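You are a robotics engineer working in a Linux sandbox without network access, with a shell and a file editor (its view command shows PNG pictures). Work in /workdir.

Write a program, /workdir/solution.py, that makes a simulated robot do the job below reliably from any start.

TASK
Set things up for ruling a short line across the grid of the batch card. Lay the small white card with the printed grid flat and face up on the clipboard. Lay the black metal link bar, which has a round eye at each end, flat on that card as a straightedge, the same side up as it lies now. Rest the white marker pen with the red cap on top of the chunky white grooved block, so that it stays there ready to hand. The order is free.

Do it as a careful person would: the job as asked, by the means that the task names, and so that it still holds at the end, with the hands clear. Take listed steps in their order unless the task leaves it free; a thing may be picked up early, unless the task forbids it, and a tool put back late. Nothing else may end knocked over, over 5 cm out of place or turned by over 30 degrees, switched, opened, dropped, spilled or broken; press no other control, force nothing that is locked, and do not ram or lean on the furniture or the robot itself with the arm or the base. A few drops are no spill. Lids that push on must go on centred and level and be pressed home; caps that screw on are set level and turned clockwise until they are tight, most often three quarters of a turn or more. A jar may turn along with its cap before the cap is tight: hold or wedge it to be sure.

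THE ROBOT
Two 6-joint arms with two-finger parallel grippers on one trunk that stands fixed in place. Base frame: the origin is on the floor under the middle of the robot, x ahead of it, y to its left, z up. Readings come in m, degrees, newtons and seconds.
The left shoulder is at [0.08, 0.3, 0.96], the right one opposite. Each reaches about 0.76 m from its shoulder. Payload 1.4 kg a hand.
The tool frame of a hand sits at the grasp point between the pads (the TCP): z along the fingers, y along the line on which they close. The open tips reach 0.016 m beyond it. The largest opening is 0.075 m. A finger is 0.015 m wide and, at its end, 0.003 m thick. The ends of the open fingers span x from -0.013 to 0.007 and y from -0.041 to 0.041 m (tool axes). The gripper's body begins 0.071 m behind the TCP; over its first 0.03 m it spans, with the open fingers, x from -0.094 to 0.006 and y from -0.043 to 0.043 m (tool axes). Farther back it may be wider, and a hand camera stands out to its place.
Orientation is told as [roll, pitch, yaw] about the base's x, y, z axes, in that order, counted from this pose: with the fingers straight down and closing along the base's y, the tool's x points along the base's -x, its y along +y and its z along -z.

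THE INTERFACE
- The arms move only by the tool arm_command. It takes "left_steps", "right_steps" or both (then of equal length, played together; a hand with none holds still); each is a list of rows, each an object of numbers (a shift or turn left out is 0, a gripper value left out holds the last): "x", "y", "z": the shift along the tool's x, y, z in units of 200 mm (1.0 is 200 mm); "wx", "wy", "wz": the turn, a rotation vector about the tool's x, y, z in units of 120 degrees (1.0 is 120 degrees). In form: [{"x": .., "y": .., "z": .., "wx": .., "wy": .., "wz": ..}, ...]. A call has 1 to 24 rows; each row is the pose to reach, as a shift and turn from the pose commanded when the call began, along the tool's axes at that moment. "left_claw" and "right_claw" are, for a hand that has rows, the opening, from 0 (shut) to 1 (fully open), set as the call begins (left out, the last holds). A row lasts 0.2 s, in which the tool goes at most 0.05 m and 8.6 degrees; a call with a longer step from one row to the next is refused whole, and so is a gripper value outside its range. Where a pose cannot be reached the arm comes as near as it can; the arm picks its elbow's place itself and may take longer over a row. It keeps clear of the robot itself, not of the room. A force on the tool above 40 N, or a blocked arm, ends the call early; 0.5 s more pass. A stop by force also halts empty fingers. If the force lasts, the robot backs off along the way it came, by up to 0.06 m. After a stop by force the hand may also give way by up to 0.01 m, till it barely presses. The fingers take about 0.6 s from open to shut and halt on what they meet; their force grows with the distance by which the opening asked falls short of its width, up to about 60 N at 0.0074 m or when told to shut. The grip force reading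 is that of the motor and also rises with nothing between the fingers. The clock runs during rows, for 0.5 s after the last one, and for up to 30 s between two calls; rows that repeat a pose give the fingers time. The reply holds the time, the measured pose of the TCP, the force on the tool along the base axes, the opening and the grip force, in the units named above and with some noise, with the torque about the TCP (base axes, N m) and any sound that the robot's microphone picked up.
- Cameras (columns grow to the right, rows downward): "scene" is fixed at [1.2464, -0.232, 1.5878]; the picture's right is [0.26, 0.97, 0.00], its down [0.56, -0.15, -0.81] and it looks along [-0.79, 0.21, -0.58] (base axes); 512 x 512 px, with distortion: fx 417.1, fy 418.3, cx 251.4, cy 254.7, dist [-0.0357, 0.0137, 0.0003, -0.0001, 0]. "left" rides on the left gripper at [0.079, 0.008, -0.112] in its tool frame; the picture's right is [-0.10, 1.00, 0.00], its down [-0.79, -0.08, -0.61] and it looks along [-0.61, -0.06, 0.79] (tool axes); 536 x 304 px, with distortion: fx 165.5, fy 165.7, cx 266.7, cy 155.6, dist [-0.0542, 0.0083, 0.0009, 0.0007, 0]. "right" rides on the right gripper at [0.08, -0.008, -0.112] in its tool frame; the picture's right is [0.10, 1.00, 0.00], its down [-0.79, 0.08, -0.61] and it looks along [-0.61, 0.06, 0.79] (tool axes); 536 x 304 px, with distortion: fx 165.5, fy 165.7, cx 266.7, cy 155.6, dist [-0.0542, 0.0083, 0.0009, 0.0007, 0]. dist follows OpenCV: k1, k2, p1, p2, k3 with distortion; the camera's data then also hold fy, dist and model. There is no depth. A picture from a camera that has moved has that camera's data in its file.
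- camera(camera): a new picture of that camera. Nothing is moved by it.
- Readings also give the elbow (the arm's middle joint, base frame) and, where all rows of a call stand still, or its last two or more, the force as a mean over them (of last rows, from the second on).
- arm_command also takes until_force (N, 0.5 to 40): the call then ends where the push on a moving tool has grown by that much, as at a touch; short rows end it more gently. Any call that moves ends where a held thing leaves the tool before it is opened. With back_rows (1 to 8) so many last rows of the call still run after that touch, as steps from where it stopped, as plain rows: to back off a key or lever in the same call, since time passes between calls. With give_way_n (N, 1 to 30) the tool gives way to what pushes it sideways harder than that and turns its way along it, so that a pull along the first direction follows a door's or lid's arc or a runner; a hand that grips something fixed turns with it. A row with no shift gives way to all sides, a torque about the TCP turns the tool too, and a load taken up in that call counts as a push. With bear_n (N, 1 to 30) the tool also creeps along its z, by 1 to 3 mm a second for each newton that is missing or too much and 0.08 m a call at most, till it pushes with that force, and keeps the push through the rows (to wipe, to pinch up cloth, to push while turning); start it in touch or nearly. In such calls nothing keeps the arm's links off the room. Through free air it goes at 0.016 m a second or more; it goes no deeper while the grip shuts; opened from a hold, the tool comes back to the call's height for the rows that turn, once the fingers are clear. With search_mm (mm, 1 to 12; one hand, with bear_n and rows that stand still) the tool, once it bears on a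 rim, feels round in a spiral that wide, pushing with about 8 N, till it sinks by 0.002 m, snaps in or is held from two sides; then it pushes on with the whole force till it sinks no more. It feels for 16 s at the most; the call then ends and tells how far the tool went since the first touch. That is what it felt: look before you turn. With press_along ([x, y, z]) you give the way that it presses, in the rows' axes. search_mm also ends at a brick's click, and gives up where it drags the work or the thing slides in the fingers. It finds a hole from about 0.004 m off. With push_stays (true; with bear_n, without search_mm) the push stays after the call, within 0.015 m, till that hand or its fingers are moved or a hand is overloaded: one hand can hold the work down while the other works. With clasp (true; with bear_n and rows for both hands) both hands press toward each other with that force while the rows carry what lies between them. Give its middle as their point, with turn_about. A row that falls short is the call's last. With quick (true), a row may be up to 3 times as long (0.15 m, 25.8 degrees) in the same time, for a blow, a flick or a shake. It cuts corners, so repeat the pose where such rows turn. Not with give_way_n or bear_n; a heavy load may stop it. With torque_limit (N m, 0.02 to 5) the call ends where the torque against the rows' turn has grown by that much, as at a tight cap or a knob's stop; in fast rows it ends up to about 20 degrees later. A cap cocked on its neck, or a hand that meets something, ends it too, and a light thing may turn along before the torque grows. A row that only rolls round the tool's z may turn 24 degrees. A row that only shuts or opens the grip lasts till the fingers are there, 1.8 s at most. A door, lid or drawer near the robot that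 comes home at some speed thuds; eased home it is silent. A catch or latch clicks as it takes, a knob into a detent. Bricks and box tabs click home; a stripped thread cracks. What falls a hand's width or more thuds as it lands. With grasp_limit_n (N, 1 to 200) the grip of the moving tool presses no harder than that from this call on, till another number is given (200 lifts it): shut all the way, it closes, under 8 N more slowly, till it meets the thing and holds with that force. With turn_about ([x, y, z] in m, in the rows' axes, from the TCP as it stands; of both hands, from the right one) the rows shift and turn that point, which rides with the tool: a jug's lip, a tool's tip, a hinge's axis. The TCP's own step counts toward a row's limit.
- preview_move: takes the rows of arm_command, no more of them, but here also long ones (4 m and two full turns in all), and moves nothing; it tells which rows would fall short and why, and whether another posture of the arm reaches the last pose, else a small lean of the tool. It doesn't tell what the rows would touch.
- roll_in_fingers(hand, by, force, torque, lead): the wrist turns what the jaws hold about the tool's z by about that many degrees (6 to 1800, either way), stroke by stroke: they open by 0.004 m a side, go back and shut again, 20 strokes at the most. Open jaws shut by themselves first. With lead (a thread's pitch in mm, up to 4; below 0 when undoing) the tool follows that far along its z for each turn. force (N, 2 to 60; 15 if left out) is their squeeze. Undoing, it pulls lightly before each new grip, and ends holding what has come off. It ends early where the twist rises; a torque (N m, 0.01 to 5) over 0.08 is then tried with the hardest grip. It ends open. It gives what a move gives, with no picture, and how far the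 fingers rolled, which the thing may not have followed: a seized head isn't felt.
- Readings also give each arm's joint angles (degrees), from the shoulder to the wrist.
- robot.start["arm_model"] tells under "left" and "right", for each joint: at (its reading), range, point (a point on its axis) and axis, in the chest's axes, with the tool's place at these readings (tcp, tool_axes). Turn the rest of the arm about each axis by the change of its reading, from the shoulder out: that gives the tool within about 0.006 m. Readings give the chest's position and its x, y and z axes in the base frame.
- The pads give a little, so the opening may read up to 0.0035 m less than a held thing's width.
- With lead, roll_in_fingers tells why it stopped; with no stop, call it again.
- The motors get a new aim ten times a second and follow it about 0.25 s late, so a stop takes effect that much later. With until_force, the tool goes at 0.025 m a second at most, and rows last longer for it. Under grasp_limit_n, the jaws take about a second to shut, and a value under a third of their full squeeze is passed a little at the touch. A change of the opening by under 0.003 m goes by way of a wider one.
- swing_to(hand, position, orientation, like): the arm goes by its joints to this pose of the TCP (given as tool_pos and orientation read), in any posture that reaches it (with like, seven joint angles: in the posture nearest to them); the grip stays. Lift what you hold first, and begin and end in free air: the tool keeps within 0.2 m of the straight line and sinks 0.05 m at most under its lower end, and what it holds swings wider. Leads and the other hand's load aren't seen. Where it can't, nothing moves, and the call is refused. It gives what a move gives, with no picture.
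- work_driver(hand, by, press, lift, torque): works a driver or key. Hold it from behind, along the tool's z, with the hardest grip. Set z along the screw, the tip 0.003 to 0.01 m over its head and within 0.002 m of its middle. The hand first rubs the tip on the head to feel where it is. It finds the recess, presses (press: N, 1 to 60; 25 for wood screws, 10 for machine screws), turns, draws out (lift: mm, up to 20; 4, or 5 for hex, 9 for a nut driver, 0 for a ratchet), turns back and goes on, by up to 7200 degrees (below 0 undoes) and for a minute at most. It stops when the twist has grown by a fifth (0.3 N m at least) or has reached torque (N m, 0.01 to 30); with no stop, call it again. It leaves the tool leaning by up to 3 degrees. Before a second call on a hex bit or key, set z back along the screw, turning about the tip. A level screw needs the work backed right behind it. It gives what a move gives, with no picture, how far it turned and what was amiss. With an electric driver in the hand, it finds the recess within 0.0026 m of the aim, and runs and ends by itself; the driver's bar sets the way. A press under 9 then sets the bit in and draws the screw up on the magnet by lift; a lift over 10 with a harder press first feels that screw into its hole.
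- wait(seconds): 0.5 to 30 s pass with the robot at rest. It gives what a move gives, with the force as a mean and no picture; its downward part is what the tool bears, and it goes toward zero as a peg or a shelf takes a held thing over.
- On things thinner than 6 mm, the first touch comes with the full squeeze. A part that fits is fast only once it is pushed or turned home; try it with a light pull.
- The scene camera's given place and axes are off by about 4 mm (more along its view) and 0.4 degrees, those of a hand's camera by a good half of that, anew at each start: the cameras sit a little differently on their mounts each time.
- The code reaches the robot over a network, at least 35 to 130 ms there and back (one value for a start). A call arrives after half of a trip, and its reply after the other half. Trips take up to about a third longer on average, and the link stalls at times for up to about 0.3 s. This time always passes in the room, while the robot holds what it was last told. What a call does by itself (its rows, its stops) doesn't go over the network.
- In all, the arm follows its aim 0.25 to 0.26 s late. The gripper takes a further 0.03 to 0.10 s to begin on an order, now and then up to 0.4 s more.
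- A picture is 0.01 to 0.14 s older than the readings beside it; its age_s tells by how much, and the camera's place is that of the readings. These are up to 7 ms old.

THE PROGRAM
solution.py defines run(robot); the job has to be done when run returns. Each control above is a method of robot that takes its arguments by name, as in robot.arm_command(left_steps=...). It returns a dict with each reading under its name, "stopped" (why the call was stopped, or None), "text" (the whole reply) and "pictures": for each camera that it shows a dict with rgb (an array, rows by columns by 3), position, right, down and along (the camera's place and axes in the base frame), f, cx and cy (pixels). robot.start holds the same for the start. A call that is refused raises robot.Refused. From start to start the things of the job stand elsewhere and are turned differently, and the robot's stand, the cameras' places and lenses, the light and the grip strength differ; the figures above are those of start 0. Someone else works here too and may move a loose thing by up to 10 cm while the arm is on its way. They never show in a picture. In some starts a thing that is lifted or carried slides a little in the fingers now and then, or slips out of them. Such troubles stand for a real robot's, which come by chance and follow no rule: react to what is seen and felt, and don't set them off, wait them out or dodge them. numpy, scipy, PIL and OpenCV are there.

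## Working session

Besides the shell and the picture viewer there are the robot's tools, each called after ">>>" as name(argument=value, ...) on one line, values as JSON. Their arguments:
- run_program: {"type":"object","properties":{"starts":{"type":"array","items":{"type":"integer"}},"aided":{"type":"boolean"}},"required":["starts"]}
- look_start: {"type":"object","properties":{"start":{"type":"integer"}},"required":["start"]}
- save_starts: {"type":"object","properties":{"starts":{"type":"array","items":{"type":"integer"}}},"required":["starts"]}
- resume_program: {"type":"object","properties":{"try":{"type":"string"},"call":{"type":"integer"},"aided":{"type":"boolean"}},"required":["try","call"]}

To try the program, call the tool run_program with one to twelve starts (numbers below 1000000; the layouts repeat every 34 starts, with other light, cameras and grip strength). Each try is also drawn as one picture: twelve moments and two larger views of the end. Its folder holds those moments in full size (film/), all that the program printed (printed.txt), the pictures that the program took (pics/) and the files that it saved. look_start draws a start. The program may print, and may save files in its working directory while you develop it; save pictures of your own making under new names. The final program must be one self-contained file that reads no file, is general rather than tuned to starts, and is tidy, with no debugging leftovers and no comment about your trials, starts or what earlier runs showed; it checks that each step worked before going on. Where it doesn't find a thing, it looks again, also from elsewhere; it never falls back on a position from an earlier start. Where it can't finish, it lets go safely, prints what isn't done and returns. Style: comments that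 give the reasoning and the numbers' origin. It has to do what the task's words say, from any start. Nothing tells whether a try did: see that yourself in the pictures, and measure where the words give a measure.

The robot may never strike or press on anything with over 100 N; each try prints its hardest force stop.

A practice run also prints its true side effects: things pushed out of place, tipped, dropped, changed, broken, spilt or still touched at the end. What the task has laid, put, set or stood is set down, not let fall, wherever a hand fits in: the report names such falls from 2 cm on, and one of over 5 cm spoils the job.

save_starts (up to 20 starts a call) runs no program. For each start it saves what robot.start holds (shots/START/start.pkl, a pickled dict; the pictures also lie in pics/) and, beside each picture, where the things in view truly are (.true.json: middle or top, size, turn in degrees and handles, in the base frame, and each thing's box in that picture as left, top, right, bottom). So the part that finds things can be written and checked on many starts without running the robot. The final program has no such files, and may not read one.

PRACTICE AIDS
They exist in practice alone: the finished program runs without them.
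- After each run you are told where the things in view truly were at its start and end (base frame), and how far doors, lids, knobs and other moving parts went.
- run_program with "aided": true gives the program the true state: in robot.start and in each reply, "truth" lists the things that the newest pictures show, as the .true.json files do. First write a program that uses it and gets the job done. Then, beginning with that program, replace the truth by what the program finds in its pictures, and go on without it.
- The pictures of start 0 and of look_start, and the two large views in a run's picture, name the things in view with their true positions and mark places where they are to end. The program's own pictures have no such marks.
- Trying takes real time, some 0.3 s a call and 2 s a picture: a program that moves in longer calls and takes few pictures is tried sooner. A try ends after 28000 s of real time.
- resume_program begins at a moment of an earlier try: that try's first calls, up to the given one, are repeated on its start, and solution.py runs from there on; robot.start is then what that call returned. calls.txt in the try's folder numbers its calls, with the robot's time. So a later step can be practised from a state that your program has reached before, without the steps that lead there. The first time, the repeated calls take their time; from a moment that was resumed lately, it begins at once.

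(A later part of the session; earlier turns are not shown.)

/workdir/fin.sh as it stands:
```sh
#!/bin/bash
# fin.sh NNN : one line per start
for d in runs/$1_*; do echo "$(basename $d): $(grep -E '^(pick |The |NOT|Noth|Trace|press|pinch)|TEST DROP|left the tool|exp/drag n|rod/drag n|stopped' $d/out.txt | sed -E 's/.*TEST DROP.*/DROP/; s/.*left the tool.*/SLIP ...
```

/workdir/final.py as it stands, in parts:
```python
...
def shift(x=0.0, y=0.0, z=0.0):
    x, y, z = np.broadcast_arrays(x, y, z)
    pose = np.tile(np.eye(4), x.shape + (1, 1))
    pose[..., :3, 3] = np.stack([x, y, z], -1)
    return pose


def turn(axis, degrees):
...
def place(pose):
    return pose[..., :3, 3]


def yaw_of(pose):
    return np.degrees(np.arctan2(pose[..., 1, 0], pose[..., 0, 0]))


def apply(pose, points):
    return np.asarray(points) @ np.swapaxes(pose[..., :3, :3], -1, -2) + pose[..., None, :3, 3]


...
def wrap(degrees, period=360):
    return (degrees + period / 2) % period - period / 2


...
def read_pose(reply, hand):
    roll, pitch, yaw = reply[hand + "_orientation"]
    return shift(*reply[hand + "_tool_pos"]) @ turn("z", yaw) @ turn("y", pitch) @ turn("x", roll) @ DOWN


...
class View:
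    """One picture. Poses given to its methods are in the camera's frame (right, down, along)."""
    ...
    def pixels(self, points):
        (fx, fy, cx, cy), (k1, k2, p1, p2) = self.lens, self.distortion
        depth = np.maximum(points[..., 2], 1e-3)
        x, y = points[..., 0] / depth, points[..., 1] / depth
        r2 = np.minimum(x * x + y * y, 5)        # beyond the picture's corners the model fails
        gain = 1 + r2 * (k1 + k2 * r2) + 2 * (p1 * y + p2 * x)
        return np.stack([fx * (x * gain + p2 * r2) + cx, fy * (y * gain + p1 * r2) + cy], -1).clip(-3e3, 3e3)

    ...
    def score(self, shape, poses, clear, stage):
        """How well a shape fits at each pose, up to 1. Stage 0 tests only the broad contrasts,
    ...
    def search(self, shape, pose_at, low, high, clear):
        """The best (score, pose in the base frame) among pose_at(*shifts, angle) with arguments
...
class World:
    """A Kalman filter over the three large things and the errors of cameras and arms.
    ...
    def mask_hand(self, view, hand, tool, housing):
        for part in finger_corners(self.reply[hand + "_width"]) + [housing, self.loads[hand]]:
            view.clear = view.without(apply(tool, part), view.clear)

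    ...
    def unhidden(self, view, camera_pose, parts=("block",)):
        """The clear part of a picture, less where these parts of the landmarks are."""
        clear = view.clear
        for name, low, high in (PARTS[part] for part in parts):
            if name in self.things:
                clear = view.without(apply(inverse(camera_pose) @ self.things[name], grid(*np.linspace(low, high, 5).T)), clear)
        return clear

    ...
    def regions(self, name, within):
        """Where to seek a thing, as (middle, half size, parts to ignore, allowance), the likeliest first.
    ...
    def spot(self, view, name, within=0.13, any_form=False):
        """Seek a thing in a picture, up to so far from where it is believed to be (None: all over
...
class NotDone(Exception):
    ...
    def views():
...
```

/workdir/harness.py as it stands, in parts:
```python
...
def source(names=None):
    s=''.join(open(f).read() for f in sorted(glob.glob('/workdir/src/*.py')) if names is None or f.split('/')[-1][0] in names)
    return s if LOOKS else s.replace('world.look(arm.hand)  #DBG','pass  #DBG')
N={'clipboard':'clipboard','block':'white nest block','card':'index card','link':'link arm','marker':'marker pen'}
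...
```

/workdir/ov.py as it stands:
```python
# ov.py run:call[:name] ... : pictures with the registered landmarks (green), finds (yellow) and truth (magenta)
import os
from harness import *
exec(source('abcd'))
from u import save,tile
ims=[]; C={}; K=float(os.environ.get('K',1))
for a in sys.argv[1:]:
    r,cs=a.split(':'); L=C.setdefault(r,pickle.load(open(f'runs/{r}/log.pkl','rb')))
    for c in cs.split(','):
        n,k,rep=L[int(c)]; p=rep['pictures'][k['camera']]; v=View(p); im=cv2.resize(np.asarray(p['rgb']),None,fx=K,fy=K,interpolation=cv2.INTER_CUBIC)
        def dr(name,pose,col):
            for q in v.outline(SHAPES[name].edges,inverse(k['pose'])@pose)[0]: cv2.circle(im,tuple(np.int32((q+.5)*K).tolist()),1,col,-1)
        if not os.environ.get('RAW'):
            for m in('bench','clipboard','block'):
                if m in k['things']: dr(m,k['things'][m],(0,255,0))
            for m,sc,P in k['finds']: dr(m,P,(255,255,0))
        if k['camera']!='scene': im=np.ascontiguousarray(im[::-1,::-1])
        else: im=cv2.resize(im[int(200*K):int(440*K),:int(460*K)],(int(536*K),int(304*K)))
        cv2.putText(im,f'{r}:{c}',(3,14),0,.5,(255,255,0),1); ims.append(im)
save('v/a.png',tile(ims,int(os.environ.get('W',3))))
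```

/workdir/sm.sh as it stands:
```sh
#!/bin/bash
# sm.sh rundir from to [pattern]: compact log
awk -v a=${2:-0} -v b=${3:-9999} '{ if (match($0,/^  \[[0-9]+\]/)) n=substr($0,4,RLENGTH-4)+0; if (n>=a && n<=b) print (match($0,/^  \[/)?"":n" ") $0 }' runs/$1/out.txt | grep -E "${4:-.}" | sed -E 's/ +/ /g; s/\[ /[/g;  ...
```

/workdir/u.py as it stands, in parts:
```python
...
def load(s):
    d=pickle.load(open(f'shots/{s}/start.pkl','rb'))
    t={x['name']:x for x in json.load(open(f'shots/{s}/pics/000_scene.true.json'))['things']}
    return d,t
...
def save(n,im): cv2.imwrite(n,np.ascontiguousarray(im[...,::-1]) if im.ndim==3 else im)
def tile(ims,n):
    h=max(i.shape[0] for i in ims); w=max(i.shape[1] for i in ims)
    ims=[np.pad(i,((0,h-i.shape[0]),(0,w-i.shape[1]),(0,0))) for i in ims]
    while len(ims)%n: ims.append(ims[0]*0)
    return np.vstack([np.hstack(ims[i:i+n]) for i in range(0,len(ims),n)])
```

```bash
cd /workdir && cat > t.py <<'EOF'
import re,glob,numpy as np
for d in sorted(glob.glob('runs/*/out.txt')):
    last={}; who=''; out=[]
    for l in open(d):
        m=re.match(r'\s+\[(\d+)\] \d+s (\S+)',l)
        if m: 
            n=m[1]; who=m[2]
            if 'touch_down' in who or 'take' in who or 'slide_card n' in who or 'bring' in who or 'nudge' in who or 'drag n' in who: 
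                for k in('card','link','marker'): last.pop(k,None)
        m=re.match(r'\s+spot (\w+).* (ok|NO) [-\d.]+ \[\s*([-\d.]+)\s+([-\d.]+).* err \[\s*([-\d.]+)\s+([-\d.]+)\s*\]',l)
        p=None
        if m: name,p=m[1],np.array([float(m[3])-float(m[5]),float(m[4])-float(m[6])])
        m=re.match(r'\s+TRUE (\w+)=\[([-\d.]+), ([-\d.]+)',l)
        if m: name,p=m[1],np.array([float(m[2]),float(m[3])])*1000
        if p is not None:
            if name in last and np.hypot(*(p-last[name]))>12: out.append(f'{name}@{n}:{who.split("/")[0]}:{np.hypot(*(p-last[name])):.0f}')
            last[name]=p
    if out: print(d[5:-8],*out)
EOF
python t.py
```

```text
010_start0 card@42:carry_card:364
011_start1 card@22:lay_card:13
011_start2 card@22:lay_card:28 card@41:carry_card:322
011_start3 card@22:lay_card:15 link@103:pick_up:89
011_start4 card@22:lay_card:13 card@40:carry_card:318 card@72:lay_card:12
011_start5 card@21:lay_card:23
011_start6 card@25:lay_card:35 marker@105:set_down:40 marker@107:set_down:46
011_start7 card@48:lay_card:21 card@68:carry_card:384
011_start8 card@22:lay_card:18 marker@119:set_down:148 marker@122:set_down:94
016_start10 card@29:lay_card:38 card@54:carry_card:313
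016_start2 card@28:lay_card:26 card@57:carry_card:326 link@375:set_down:32 link@379:set_down:45
016_start3 card@29:lay_card:20 card@51:carry_card:362 marker@95:pick_up:41 marker@135:lay_rod:459
016_start7 card@34:lay_card:21 card@56:carry_card:396 link@167:set_down:23 link@262:set_down:49 link@294:set_down:28
016_start8 card@29:lay_card:20 card@40:lay_card:19 card@98:lay_card:39 card@128:carry_card:302
016_start9 card@28:lay_card:14 card@53:carry_card:342
017_start13 card@28:attempt:38 card@31:attempt:14
017_start14 link@294:pick_up:30
017_start17 card@28:attempt:32
017_start3 card@29:attempt:20
017_start7 card@50:attempt:16 marker@109:pick_up:68
017_start8 card@28:attempt:15
021_start11 card@28:attempt:17
021_start12 card@28:attempt:27
021_start15 card@101:attempt:16
021_start16 card@44:attempt:21
021_start19 card@127:attempt:18 card@180:attempt:13
022_start15 card@31:attempt:21
022_start16 card@39:attempt:16
022_start20 card@57:attempt:27
022_start21 card@29:attempt:23
022_start22 card@31:attempt:13
022_start23 card@28:attempt:18
022_start24 card@28:attempt:25
022_start25 card@28:attempt:26
022_start27 card@27:attempt:34 card@30:attempt:17
027_start26 card@28:lay_card:40 card@31:lay_card:13 marker@182:travel:14
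027_start28 card@29:lay_card:29 link@520:travel:27
027_start29 card@28:lay_card:28
027_start30 card@28:lay_card:31
027_start31 card@28:lay_card:26 link@88:travel:30
027_start32 link@153:travel:96
027_start33 card@28:lay_card:25 marker@88:travel:30
028_start26 card@28:lay_card:38
028_start28 card@28:lay_card:31 card@31:lay_card:16
028_start33 card@28:lay_card:26
029_start20 card@59:attempt:30
029_start40 card@28:attempt:32 card@31:attempt:17
029_start41 card@28:attempt:21
029_start43 card@29:attempt:18
029_start44 card@28:attempt:37
029_start45 card@28:attempt:16
029_start46 card@28:attempt:29
029_start8 card@28:attempt:15
031_start44 link@34:exp:53 link@73:exp:72
032_start44 link@110:exp:79
033_start47 card@28:lay_card:39 card@31:lay_card:13 link@192:travel:21
033_start48 card@69:lay_card:30 card@72:lay_card:40 card@75:lay_card:20
033_start49 card@28:lay_card:16 card@66:lay_card:43 card@69:lay_card:34 card@72:lay_card:36 card@75:lay_card:37 card@78:lay_card:35 link@106:travel:55 link@132:travel:14 link@270:travel:77
033_start50 card@29:lay_card:21 card@64:lay_card:40 card@67:lay_card:20
033_start51 card@34:lay_card:31 card@90:lay_card:28 card@95:travel:12 card@121:travel:29
033_start52 card@28:lay_card:13 card@63:lay_card:18 marker@145:travel:40
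035_start101 card@28:attempt:28 marker@78:pick_up:30
```

```bash
cd /workdir && ./fin.sh 033; ./sm.sh 033_start48 225 400 'TEST|TRUE link|NOT|spot link|pick ' | head -24;  ./sm.sh 033_start52 100 400 'TEST|TRUE (link|marker)|NOT|spot link|pick ' | head -34
```

```text
033_start47: p P DROP p p l1f DROP left 12f down 12f down 14f down 17f down 15f down 25f drag189 down 2f down 2f down 2f down 2f l4h l4h DROP l3h m13f DROP m2f DROP m21f l0h SLIP l0h l0h l0h l0h l0h l0h l0h l0h l0h l0h l0h l0h l0h c+ NOT DONE: the link is not on the card: it cannot be got to stay there. m+ 
033_start48: p P DROP p l6f DROP m0f DROP m12f c+ NOT DONE: the link is not on the card: the link cannot be found. m+ 
033_start49: p P DROP p l0f l0f DROP down 5f down 1f m0f DROP m0f DROP m0f l0f c+ l+ m+ 
033_start50: p P DROP p P l0f DROP l5f m0f c+ l+ m+ 
033_start51: p P DROP p p p p p p p p p p p p m0f NOT DONE: the card is not on the clipboard: it cannot be got to lie flat there. NOT DONE: the link is not on the card: the card is not in its place. NOT DONE: the marker is not on the block: the block cannot be found. 
033_start52: p P DROP p P m5f DROP m3f m1f DROP l0f DROP c+ NOT DONE: the marker is not on the block: the marker cannot be found. NOT DONE: the link is not on the card: the link cannot be found. 
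246 spot link NO 0.63 [574 95 904] 93 err [4 -5] 1 tilt 31 z 0.918
247 spot link, bush down NO 0.70 [579 99 912] 79 err [9 -1] -13 tilt 31 z 0.918
250 spot link NO 0.66 [568 98 904] 100 err [-1 -2] 8 tilt 31 z 0.918
254 spot link, bush left NO 0.68 [611 111 917] 2 err [41 10] -90 tilt 31 z 0.918
256 spot link, bush down NO 0.70 [579 99 912] 79 err [9 -1] -13 tilt 31 z 0.918
259 spot link, bush down NO 0.63 [601 268 900] 6 err [31 167] -86 tilt 31 z 0.918
262 spot link NO 0.61 [570 100 904] 102 err [0 -0] 10 tilt 31 z 0.918
265 spot link NO 0.69 [578 97 904] 90 err [8 -3] -2 tilt 31 z 0.918
268 spot link, bush right NO 0.61 [755 411 900] 178 err [185 310] 86 tilt 31 z 0.918
271 spot link, bush left NO 0.60 [717 424 900] 9 err [147 323] -83 tilt 31 z 0.918
274 spot link, bush right NO 0.58 [592 -445 900] -47 err [22 -546] -139 tilt 31 z 0.918
275 NOT DONE: the link is not on the card: the link cannot be found.
121 pick marker 5 final_places [34 -4 20] -20 15.0
139 TEST DROP
144 TRUE marker=[0.566, 0.357, 0.909] y-89 t18
144 pick marker 3 final_places [10 -4 20] -20 21.0
147 TRUE marker=[0.537, 0.329, 0.909] y-98 t144
150 pick marker 1 final_places [10 -0 18] -5 24.0
164 TEST DROP
169 TRUE marker=[0.314, 0.338, 0.008] y-26 t36
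204 spot link ok 0.76 [692 378 900] -167 err [2 1] 1
204 pick link 0 final_places [11 -0 15] 0 48.0
207 spot link ok 0.69 [685 381 900] -163 err [-4 4] 5
219 TEST DROP
224 TRUE link=[0.628, 0.158, 0.91] y-179 t11
224 spot link NO 0.66 [632 158 900] -180 err [4 0] -1 tilt 11 z 0.91
225 spot link, bush down ok 0.71 [754 419 900] 169 err [126 261] -12 tilt 11 z 0.91
228 spot link, bush right NO 0.56 [670 212 958] 99 err [42 54] -82 tilt 11 z 0.91
231 spot link, bush down NO 0.68 [736 420 900] 172 err [108 262] -9 tilt 11 z 0.91
235 spot link, bush right NO 0.55 [876 406 900] -171 err [248 248] 8 tilt 11 z 0.91
237 spot link, bush left ok 0.72 [521 170 947] -20 err [-106 12] 159 tilt 11 z 0.91
240 spot link, bush left NO 0.63 [566 174 947] 152 err [-61 16] -29 tilt 11 z 0.91
243 spot link, bush left NO 0.67 [620 168 936] -16 err [-7 10] 163 tilt 11 z 0.91
247 spot link, bush down NO 0.67 [573 133 914] 2 err [-54 -24] -179 tilt 11 z 0.91
250 spot link, bush down NO 0.59 [638 414 900] 2 err [10 256] -179 tilt 11 z 0.91
253 spot link, bush right NO 0.70 [823 411 900] -158 err [195 253] 21 tilt 11 z 0.91
256 spot link NO 0.62 [653 103 914] 104 err [25 -54] -77 tilt 11 z 0.91
259 spot link, bush right NO 0.66 [657 207 961] 159 err [29 49] -22 tilt 11 z 0.91
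262 spot link, bush down NO 0.67 [712 402 900] -163 err [84 244] 16 tilt 11 z 0.91
265 spot link, bush down NO 0.62 [590 -426 900] 131 err [-38 -584] -50 tilt 11 z 0.91
301 NOT DONE: the marker is not on the block: the marker cannot be found.
301 NOT DONE: the link is not on the card: the link cannot be found.
```

```bash
cd /workdir && RAW=1 K=1 python ov.py 033_start48:246,247,250 033_start52:224,225,243
```

```text
(no output)
```

View /workdir/v/a.png

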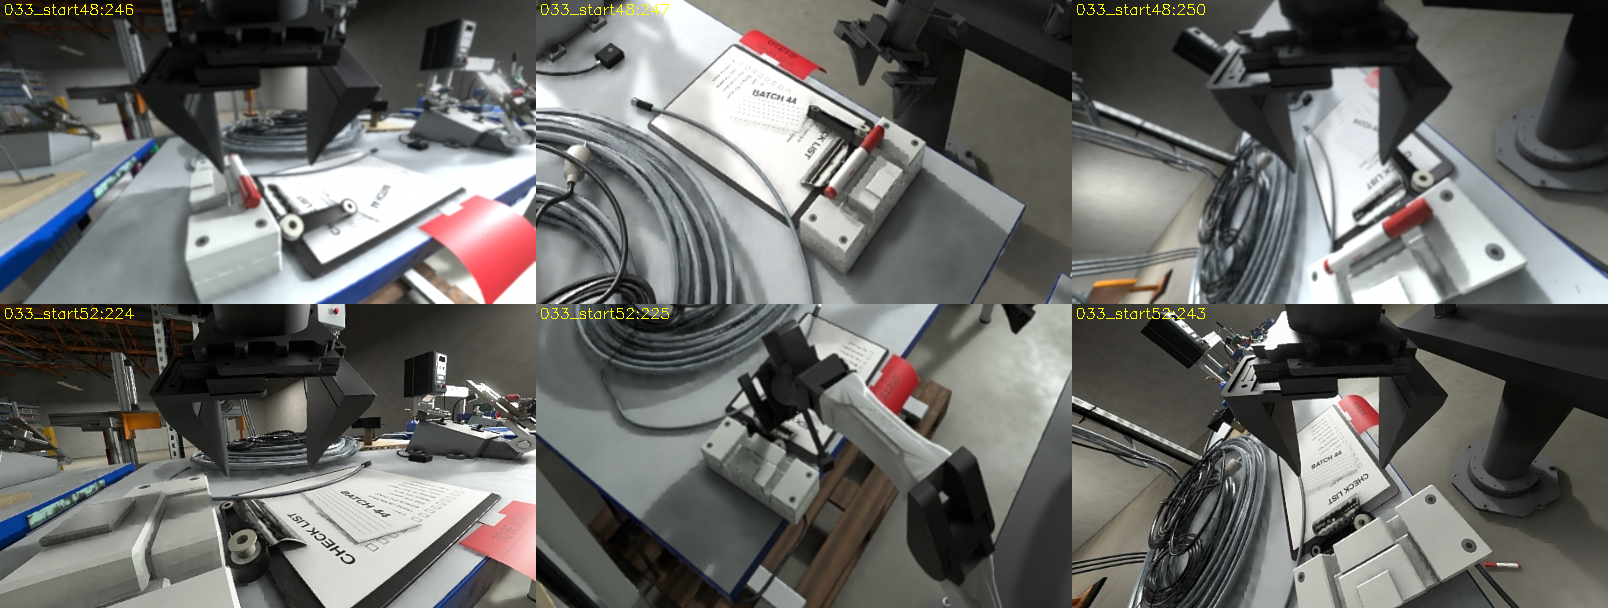

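```bash
cd /workdir && cp -r src v/src_bak2 && cat fm.py && cat > mv.py <<'EOF'
# mv.py name run:from:to : candidates of each view, scored in all views
from harness import *
import time
exec(source())
name=sys.argv[1]
for a in sys.argv[2:]:
    r,c0,c1=a.split(':'); L=pickle.load(open(f'runs/{r}/log.pkl','rb'))
    class R: start=L[0][2]
    w=World(R); w.handled.add(name); views=[]; cands=[]; T=None
    for c in range(int(c0)-3,int(c1)+1):
        n,k,rep=L[c]
        if n!='camera': w.reply=rep; continue
        if c<int(c0): continue
        cam=k['camera']; v=View(rep['pictures'][cam]); v.pose=k['pose']; v.n=f'{c}{cam[0]}'
        for m,p in k['things'].items():
            if m!=name or not views: w.things[m]=p
        if not views: first=w.things[name]
        if cam=='scene':
            for h in ARM_FOOT: w.mask_hand(v,h,inverse(v.told)@read_pose(w.reply,h),WHOLE_HAND)
        else: w.mask_hand(v,cam,inverse(w.mounts[cam]),PALM)
        T=next((t for t in rep['truth'] if t['name']==N[name]),T)
        w.things[name]=first; w.unsure.add(name); w.spot(v,name,None if cam=='scene' else .13,True); views.append(v); cands+=sorted(w.tried,key=lambda t:-t[0])[:3]
    print(a,T['centre'],T['yaw'],T['tilt'],[v.n for v in views]); out=[]; t0=time.time()
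    for s,p,f in cands:
        m=np.r_[place(p)[:2],yaw_of(p)]; d=np.array([.008,.008,7])
        sc=[v.search(SHAPES[f],partial(w.resting,name),m-d,m+d,w.unhidden(v,v.pose,['block'] if place(p)[2]<.93 else []))[0] for v in views]
        out.append((np.sort(sc)[-3:].mean().round(2),f[4:],(place(p)*1000).astype(int).tolist(),int(yaw_of(p)),' '.join(f'{x:.2f}'[1:] for x in sc),'TRUE' if norm(place(p)[:2]-T['centre'][:2])<.018 else ''))
    out.sort(reverse=True)
    for o in [o for o in out if o[-1]][:3]+[o for o in out if not o[-1]][:3]: print('  ',*o)
    print('   per search',round((time.time()-t0)/len(cands)/len(views),3))
EOF
python mv.py link 033_start48:246:256 033_start52:224:247
```

```text
# fm.py run:calls : scores of all link forms in logged pictures
from harness import *
exec(source('abcd'))
for a in sys.argv[1:]:
    r,cs=a.split(':'); L=pickle.load(open(f'runs/{r}/log.pkl','rb'))
    for c in map(int,cs.split(',')):
        n,k,rep=L[c]; v=View(rep['pictures'][k['camera']]); v.pose=k['pose']; T={}
        for x in L[:c+1]: T.update({t['name']:t for t in x[2].get('truth',[])})
        if k['camera']!='scene':
            m=inverse(read_pose(L[c-1][2],'left'))@v.told
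            for part in finger_corners(k['width'])+[[(x,s*y,z) for s in(-1,1) for x,y,z in((0.008,0.046,-0.058),(-0.02,0.06,-0.085),(-0.05,0.06,-0.12))]]: v.clear=v.without(apply(inverse(m),part),v.clear)
        t=T['link arm']; P=lying(*t['centre'],t['yaw']); b=apply(inverse(P),[T['black link arm bush']['centre']])[0]*1000
        w=World.__new__(World); w.things=dict(k['things']); w.forms={'link':'link'}; w.handled={'link'}; w.unsure=set(); w.things['link']=lying(*t['centre'][:2],.9,t['yaw']+90); w.spot(v,'link',any_form=True)
        print(r,c,k['camera'],'bush',b.round(),' | '.join(f"{f[11:] or 'flat'} {s:.2f} d{norm(place(p-P)[:2])*1000:.0f} a{wrap(yaw_of(p)-t['yaw']):.0f}" for s,p,f in w.tried[1:]))
033_start48:246:256 [0.57, 0.101, 0.918] 92.0 31 ['246l', '247s', '250l', '254l', '256s']
   0.68  [574, 95, 904] 92 .64 .69 .66 .65 .69 TRUE
   0.68  [570, 103, 904] 101 .64 .69 .66 .65 .69 TRUE
   0.68  [570, 100, 904] 104 .63 .69 .66 .65 .69 TRUE
   0.68 , bush down [649, 197, 958] 179 .38 .70 .63 .50 .70 
   0.67 , bush left [646, 198, 958] 179 .47 .69 .62 .48 .70 
   0.67 , bush left [646, 197, 958] 179 .47 .69 .62 .48 .70 
   per search 0.032
033_start52:224:247 [0.628, 0.158, 0.91] -179.0 11 ['224l', '225s', '228l', '231l', '235l', '237s', '240l', '243l', '247l']
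   0.63 , bush left [620, 168, 936] -15 .53 .53 .36 .25 .25 .69 .53 .67 .52 TRUE
   0.56  [632, 158, 900] -179 .56 .38 .25 .25 .25 .51 .51 .54 .57 TRUE
   0.52 , bush down [624, 162, 929] 18 .42 .36 .29 .25 .25 .51 .47 .58 .43 TRUE
   0.7 , bush down [754, 419, 900] 169 .39 .71 .35 .68 .39 .71 .38 .25 .28 
   0.7 , bush down [754, 419, 900] 169 .37 .71 .35 .68 .39 .71 .35 .25 .28 
   0.64 , bush right [615, 175, 947] -12 .60 .54 .30 .25 .25 .66 .59 .66 .44 
   per search 0.032
```

```bash
cd /workdir && cat > views.py <<'EOF'
from harness import *
exec(source())
def views(r,cond):
    L=pickle.load(open(f'runs/{r}/log.pkl','rb'))
    class R: start=L[0][2]
    w=World(R); T={}
    for c,(n,k,rep) in enumerate(L):
        now={t['name']:t for t in rep.get('truth',[])}; T.update(now)
        if n!='camera':
            if 'left_width' in rep: w.reply=rep
            continue
        if not cond(c,k): continue
        cam=k['camera']; v=View(rep['pictures'][cam]); v.pose=k['pose']; v.k=k; v.rgb=rep['pictures'][cam]['rgb']; w.things=dict(k['things'])
        if cam=='scene':
            for h in ARM_FOOT: w.mask_hand(v,h,inverse(v.told)@read_pose(w.reply,h),WHOLE_HAND)
        else: w.mask_hand(v,cam,inverse(w.mounts[cam]),PALM)
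        yield c,cam,v,w,T
EOF
cat > t.py <<'EOF'
from views import *
import collections
R=collections.defaultdict(list); g=np.random.default_rng(0)
for d in sorted(glob.glob('runs/02[79]*/log.pkl')+glob.glob('runs/03[35]*/log.pkl')):
    r=d[5:-8]; cnt=0
    for c,cam,v,w,T in views(r,lambda c,k:k['camera']!='right' and c>5 and k['finds'] and (k['camera']=='scene' or k['width']>.07) and g.random()<.5):
        cnt+=1
        if cnt>6: break
        w.handled={'link'}; w.unsure={'link'}; w.things['link']=w.things['block']@shift(-.02,-.06)
        for mid,half,ign,al in w.regions('link',.1):
            clear=w.unhidden(v,v.pose,ign); x0=place(w.things['bench'])[0]+.02
            lo=np.r_[mid-half,0]; lo[0]=max(lo[0],x0)
            s,p=v.search(SHAPES['link'],partial(w.resting,'link'),lo,np.r_[mid+half,355],clear)
            if norm(place(p)[:2]-T['link arm']['centre'][:2])>.12: R[cam,len(ign)].append((round(float(s),2),f'{r}:{c}'))
for k in R: print(k,len(R[k]),np.percentile([x[0] for x in R[k]],[50,90])*100,sorted(R[k])[::-1][:4])
EOF
time python t.py
```

```text
('left', 5) 48 [52.5 58. ] [(0.61, '027_start30:133'), (0.61, '027_start28:212'), (0.59, '027_start29:138'), (0.58, '029_start43:150')]
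('left', 0) 65 [53.  58.6] [(0.62, '029_start44:130'), (0.62, '029_start43:150'), (0.61, '033_start50:209'), (0.61, '027_start30:133')]
('left', 1) 61 [54. 57.] [(0.6, '027_start28:212'), (0.59, '029_start40:85'), (0.58, '033_start50:118'), (0.58, '033_start47:254')]
('scene', 5) 22 [46. 54.] [(0.57, '027_start32:146'), (0.55, '035_start101:160'), (0.54, '033_start50:206'), (0.54, '027_start33:210')]
('scene', 0) 36 [54.5 58. ] [(0.61, '029_start40:107'), (0.59, '033_start52:89'), (0.59, '029_start40:120'), (0.58, '033_start51:247')]
('scene', 1) 31 [53. 60.] [(0.64, '029_start45:54'), (0.62, '027_start33:210'), (0.6, '029_start44:124'), (0.6, '029_start44:120')]
real	2m57.239s
user	2m52.668s
sys	0m0.959s
```

```bash
cd /workdir && cat > t.py <<'EOF'
from views import *
from u import save,tile
ims=[]
for r,cs in (('033_start48',[247,256]),('033_start52',[237]),('029_start40',[162]),('027_start29',[170]),('027_start33',[210])):
    ref=None
    for c,cam,v,w,T in views(r,lambda c,k:k['camera']=='scene' and (c<7 or c in cs)):
        if c<7: ref=v; continue
        a,b=(cv2.GaussianBlur(np.float32(x.rgb),(0,0),.4)+12 for x in(v,ref)); q=a/b; q/=np.median(q,(0,1)); im=np.clip(150*q,0,255)
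        v2=View(dict(rgb=im,f=v.lens[0],fy=v.lens[1],cx=v.lens[2],cy=v.lens[3],dist=v.distortion,right=(1,0,0),down=(0,1,0),along=(0,0,1),position=(0,0,0))); v2.pose=v.pose; v2.clear=v.clear
        t=T['link arm']; w.handled={'link'}; w.unsure={'link'}; print(r,c,t['centre'],t['yaw'],t['tilt'])
        for vv in(v,v2):
            w.things['link']=shift(*t['centre']); G=GOOD_FIT['link']; GOOD_FIT['link']=2; w.spot(vv,'link',.13,True); GOOD_FIT['link']=G
            print('    ',' | '.join(f"{f[11:] or 'flat'} {s:.2f} d{norm(place(p)[:2]-t['centre'][:2])*1000:.0f} a{wrap(yaw_of(p)-t['yaw']):.0f}" for s,p,f in sorted(w.tried,key=lambda t:-t[0])[:7]))
        u=v.pixels(apply(inverse(v.pose),[t['centre']]))[0].astype(int)
        ims+=[cv2.resize(np.uint8(x)[u[1]-50:u[1]+50,u[0]-60:u[0]+60],None,fx=3,fy=3,interpolation=cv2.INTER_CUBIC) for x in(v.rgb,im)]
save('v/a.png',tile(ims,4))
EOF
time python t.py
```

```text
033_start48 247 [0.57, 0.101, 0.918] 92.0 31
     down 0.70 d9 a-13 | down 0.69 d14 a-17 | left 0.69 d124 a87 | right 0.68 d122 a-92 | down 0.66 d129 a87 | flat 0.65 d6 a7 | flat 0.65 d6 a7
     down 0.77 d15 a-16 | down 0.77 d15 a-16 | right 0.68 d116 a90 | left 0.68 d16 a-18 | right 0.67 d15 a-17 | right 0.67 d15 a-16 | down 0.66 d117 a91
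033_start48 256 [0.57, 0.101, 0.918] 92.0 31
     down 0.70 d9 a-13 | left 0.70 d123 a88 | down 0.70 d125 a88 | right 0.69 d122 a-92 | down 0.69 d14 a-18 | flat 0.65 d5 a7 | flat 0.65 d6 a7
     down 0.77 d15 a-16 | down 0.77 d15 a-16 | left 0.68 d16 a-17 | right 0.68 d116 a91 | right 0.67 d15 a-17 | right 0.67 d16 a-17 | down 0.66 d117 a91
033_start52 237 [0.628, 0.158, 0.91] -179.0 11
     left 0.72 d108 a159 | down 0.69 d103 a-20 | right 0.66 d28 a-22 | down 0.61 d38 a-178 | flat 0.60 d20 a140 | down 0.59 d148 a3 | left 0.58 d43 a179
     flat 0.59 d24 a134 | left 0.59 d19 a-20 | right 0.55 d28 a-40 | down 0.55 d27 a-37 | flat 0.45 d112 a-89 | right 0.41 d23 a1 | right 0.40 d132 a-69
029_start40 162 [0.597, 0.209, 0.977] -14.0 12
     flat 0.82 d5 a-0 | down 0.78 d104 a11 | left 0.72 d74 a-164 | right 0.71 d106 a10 | down 0.67 d73 a22 | left 0.61 d74 a22 | left 0.56 d146 a-66
     down 0.77 d108 a15 | flat 0.75 d6 a-0 | right 0.71 d113 a12 | left 0.69 d109 a5 | left 0.52 d117 a15 | flat 0.51 d112 a-165 | right 0.48 d117 a15
027_start29 170 [0.596, 0.054, 0.926] 140.0 0
     down 0.64 d34 a-62 | left 0.64 d33 a-59 | flat 0.62 d9 a-7 | right 0.61 d114 a-143 | right 0.61 d34 a-57 | down 0.59 d155 a31 | left 0.58 d111 a37
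     down 0.69 d34 a-61 | right 0.66 d12 a-176 | flat 0.65 d5 a-5 | left 0.63 d14 a-175 | down 0.58 d24 a-42 | left 0.57 d28 a-40 | flat 0.55 d35 a161
027_start33 210 [0.569, 0.701, 0.007] -62.0 0
     right 0.71 d301 a149 | left 0.70 d301 a149 | down 0.69 d612 a-110 | down 0.67 d291 a150 | left 0.62 d606 a-128 | flat 0.62 d602 a70 | right 0.62 d609 a-115
     flat 0.52 d318 a-45 | right 0.45 d512 a54 | down 0.45 d515 a49 | left 0.43 d511 a50 | flat 0.36 d546 a-111 | right 0.35 d304 a-94 | flat 0.35 d607 a59
real	0m44.363s
user	0m44.165s
sys	0m0.219s
```

View /workdir/v/a.png

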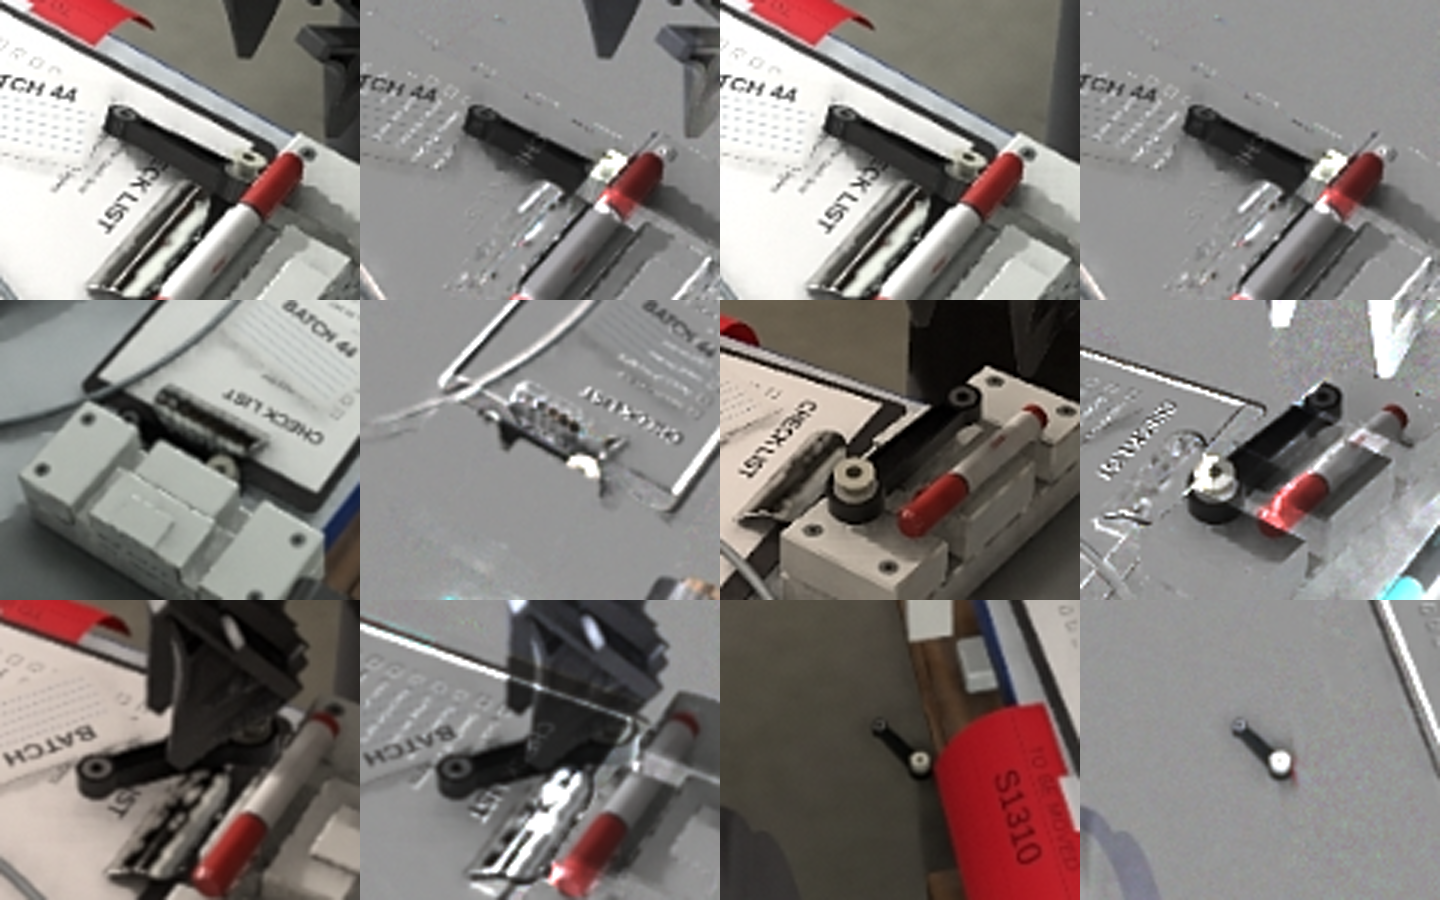

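```bash
cd /workdir && cat > t.py <<'EOF'
from views import *
import collections
for d in sorted(glob.glob('runs/02[1279]*/log.pkl')+glob.glob('runs/03[35]*/log.pkl')):
    r=d[5:-8]; R=collections.defaultdict(list)
    for c,cam,v,w,T in views(r,lambda c,k:c<110 and 'block' in k['things']):
        b=w.things['block']; t=T.get('white nest block')
        if t is None: continue
        if abs(wrap(yaw_of(b)-t['yaw']))>90: b=b@turn('z',180)
        R[cam].append(v.score(SHAPES['block'],inverse(v.pose)@b@turn('z',[0,180]),v.clear,2)@(1,-1))
    print(r[:3],r[9:],int(t['yaw']),*[f"{k[0]}:"+','.join(f'{x*100:.0f}' for x in R[k][:n]) for k,n in(('scene',2),('left',6),('right',9))])
EOF
python t.py; grep -hE "spot link, .* err" runs/0{27,28,29,3}*/out.txt | python -c "
import sys,re,numpy as np,collections
R=collections.defaultdict(list)
for l in sys.stdin:
    m=re.match(r'\s+spot link, bush (\w+) (ok|NO) ([-\d.]+) .* err \[\s*([-\d.]+)\s+([-\d.]+)\s*\] ([-\d]+) tilt (\d+)',l)
    R[m[1]=='down',bool(np.hypot(float(m[4]),float(m[5]))<16 and int(m[7])>60)].append(float(m[3]))
for k in R: print(k,len(R[k]),np.percentile(R[k],[0,10,25,50,90,100]).round(2))"
```

```text
021 11 0 s:5,5 l:4,5,2,9,1,2 r:-0,0,0,-0,0,0,1,1,0
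021 12 0 s:8,8 l:5,6,9,4,3,0 r:4,0,0,-1,0,0,1,1,1
021 14 0 s:4,4 l:4,6,3,-2,1,4 r:0,0,0,-1,0,0,0,0,0
021 15 0 s:6,6 l: r:0,0,0,0,0,0,0,0,0
021 16 -178 s:1,-0 l:1,1,0,-1,0,2 r:-2,0,0,1,1,3,1,2,0
021 18 2 s:7,7 l:4,7,6,6,2,2 r:1,0,0,0,0,0,0,0,0
021 19 0 s:4,4 l: r:0,0,0,0,0,0,0,0,0
021 20 0 s:6,7 l: r:3,0,0,-0,0,0,-1,0,0
022 15 0 s:6,6 l:4,7,1,4,0,-1 r:-1,0,0,0,0,0,0,0,0
022 16 -178 s:-0,0 l:6,6,9,3,0,6 r:4,0,0,0,-0,-0,-0,2,0
022 20 0 s:6,7 l:3,6 r:3,0,0,-0,0,0,-1,0,0
022 21 0 s:5,5 l:6,7,4,7,1,0 r:1,0,0,-2,-0,-0,1,-1,2
022 22 0 s:5,4 l:3,7,5,1,2,1 r:4,0,0,0,0,1,1,1,1
022 23 0 s:7,8 l:4,6,2,4,2,0 r:0,0,0,-0,0,1,1,1,0
022 24 0 s:3,3 l:9,7,7,2,4,3 r:1,0,0,0,1,3,2,4,1
022 25 0 s:7,8 l:6,7,3,8,1,-2 r:-1,0,0,-0,0,0,0,0,-0
022 27 7 s:5 l:5,7,6,2,2,2 r:-1,0,0,0,0,0,0,0,0
027 26 0 s:7,7 l:3,6,1,2,2,-0 r:-0,0,0,-0,0,0,2,2,3
027 28 0 s:7,7 l:4,7,3,4,2,0 r:0,0,0,-0,0,0,0,0,-0
027 29 0 s:8,8 l:4,7,6,4,2,4 r:2,0,0,-1,0,1,1,1,-1
027 30 0 s:1,0 l:3,8,7,5,0,5 r:1,0,0,0,0,0,1,2,1
027 31 0 s:6,6 l:3,8,3,1,3,-0 r:0,0,0,0,0,0,0,0,0
027 32 -4 s:9,8 l:6,7,7,7,4,1 r:1,0,0,-2,0,1,1,1,0
027 33 0 s:3,2 l:4,8,7,6,-0,4 r:1,0,0,1,0,0,0,0,1
029 20 0 s:6,7 l:3,6 r:2,0,0,-0,0,0,-1,0,0
029 40 173 s:8,8 l:2,6,4,7,5,5 r:3,0,0,-0,-0,-0,0,0,-0
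029 41 5 s:5,5 l:2,8,5,7,1,-0 r:1,0,0,0,0,0,0,-0,3
029 43 -1 s:7,7 l:4,6,2,2,1,3 r:2,0,0,-0,0,0,0,0,-0
029 44 180 s:5,5 l:6,7,6,6,6,3 r:2,0,0,1,-1,0,1,0,1
029 45 0 s:5,4 l:6,7,3,-1,2,-0 r:-1,0,0,-1,0,0,1,1,1
029 46 0 s:4,5 l:4,6,3,0,2,2 r:-0,0,0,-0,0,0,1,1,-0
029 8 -2 s:7,7 l:5,6,5,4,2,-0 r:1,0,0,-0,0,0,0,0,-0
033 47 0 s:3,3 l:3,6,3,2,1,4 r:3,0,0,-0,0,0,1,1,1
033 48 0 s:7,7 l:4,8,1,3,0 r:2,0,0,-0,0,0,0,0,0
033 49 0 s:4,4 l:5,6,4,4,2,1 r:-2,0,0,0,0,0,0,0,0
033 50 -178 s:8 l:5 r:4,0,0,-0,-0,-0,-0,2,0
033 51 0 s:6,6 l: r:1,0,0,-1,0,0,0,0,-0
033 52 2 s:3,3 l:5 r:0,0,0,0,0,0,0,0,0
035 101 0 s:1,1 l:3,8,6,5,-0,2 r:2,0,0,1,0,0,0,0,2
(True, False) 99 [0.49 0.55 0.58 0.63 0.76 0.83]
(False, False) 46 [0.55 0.57 0.6  0.63 0.68 0.72]
(True, True) 58 [0.57 0.65 0.74 0.78 0.85 0.91]
(False, True) 2 [0.73 0.73 0.73 0.74 0.74 0.74]
```

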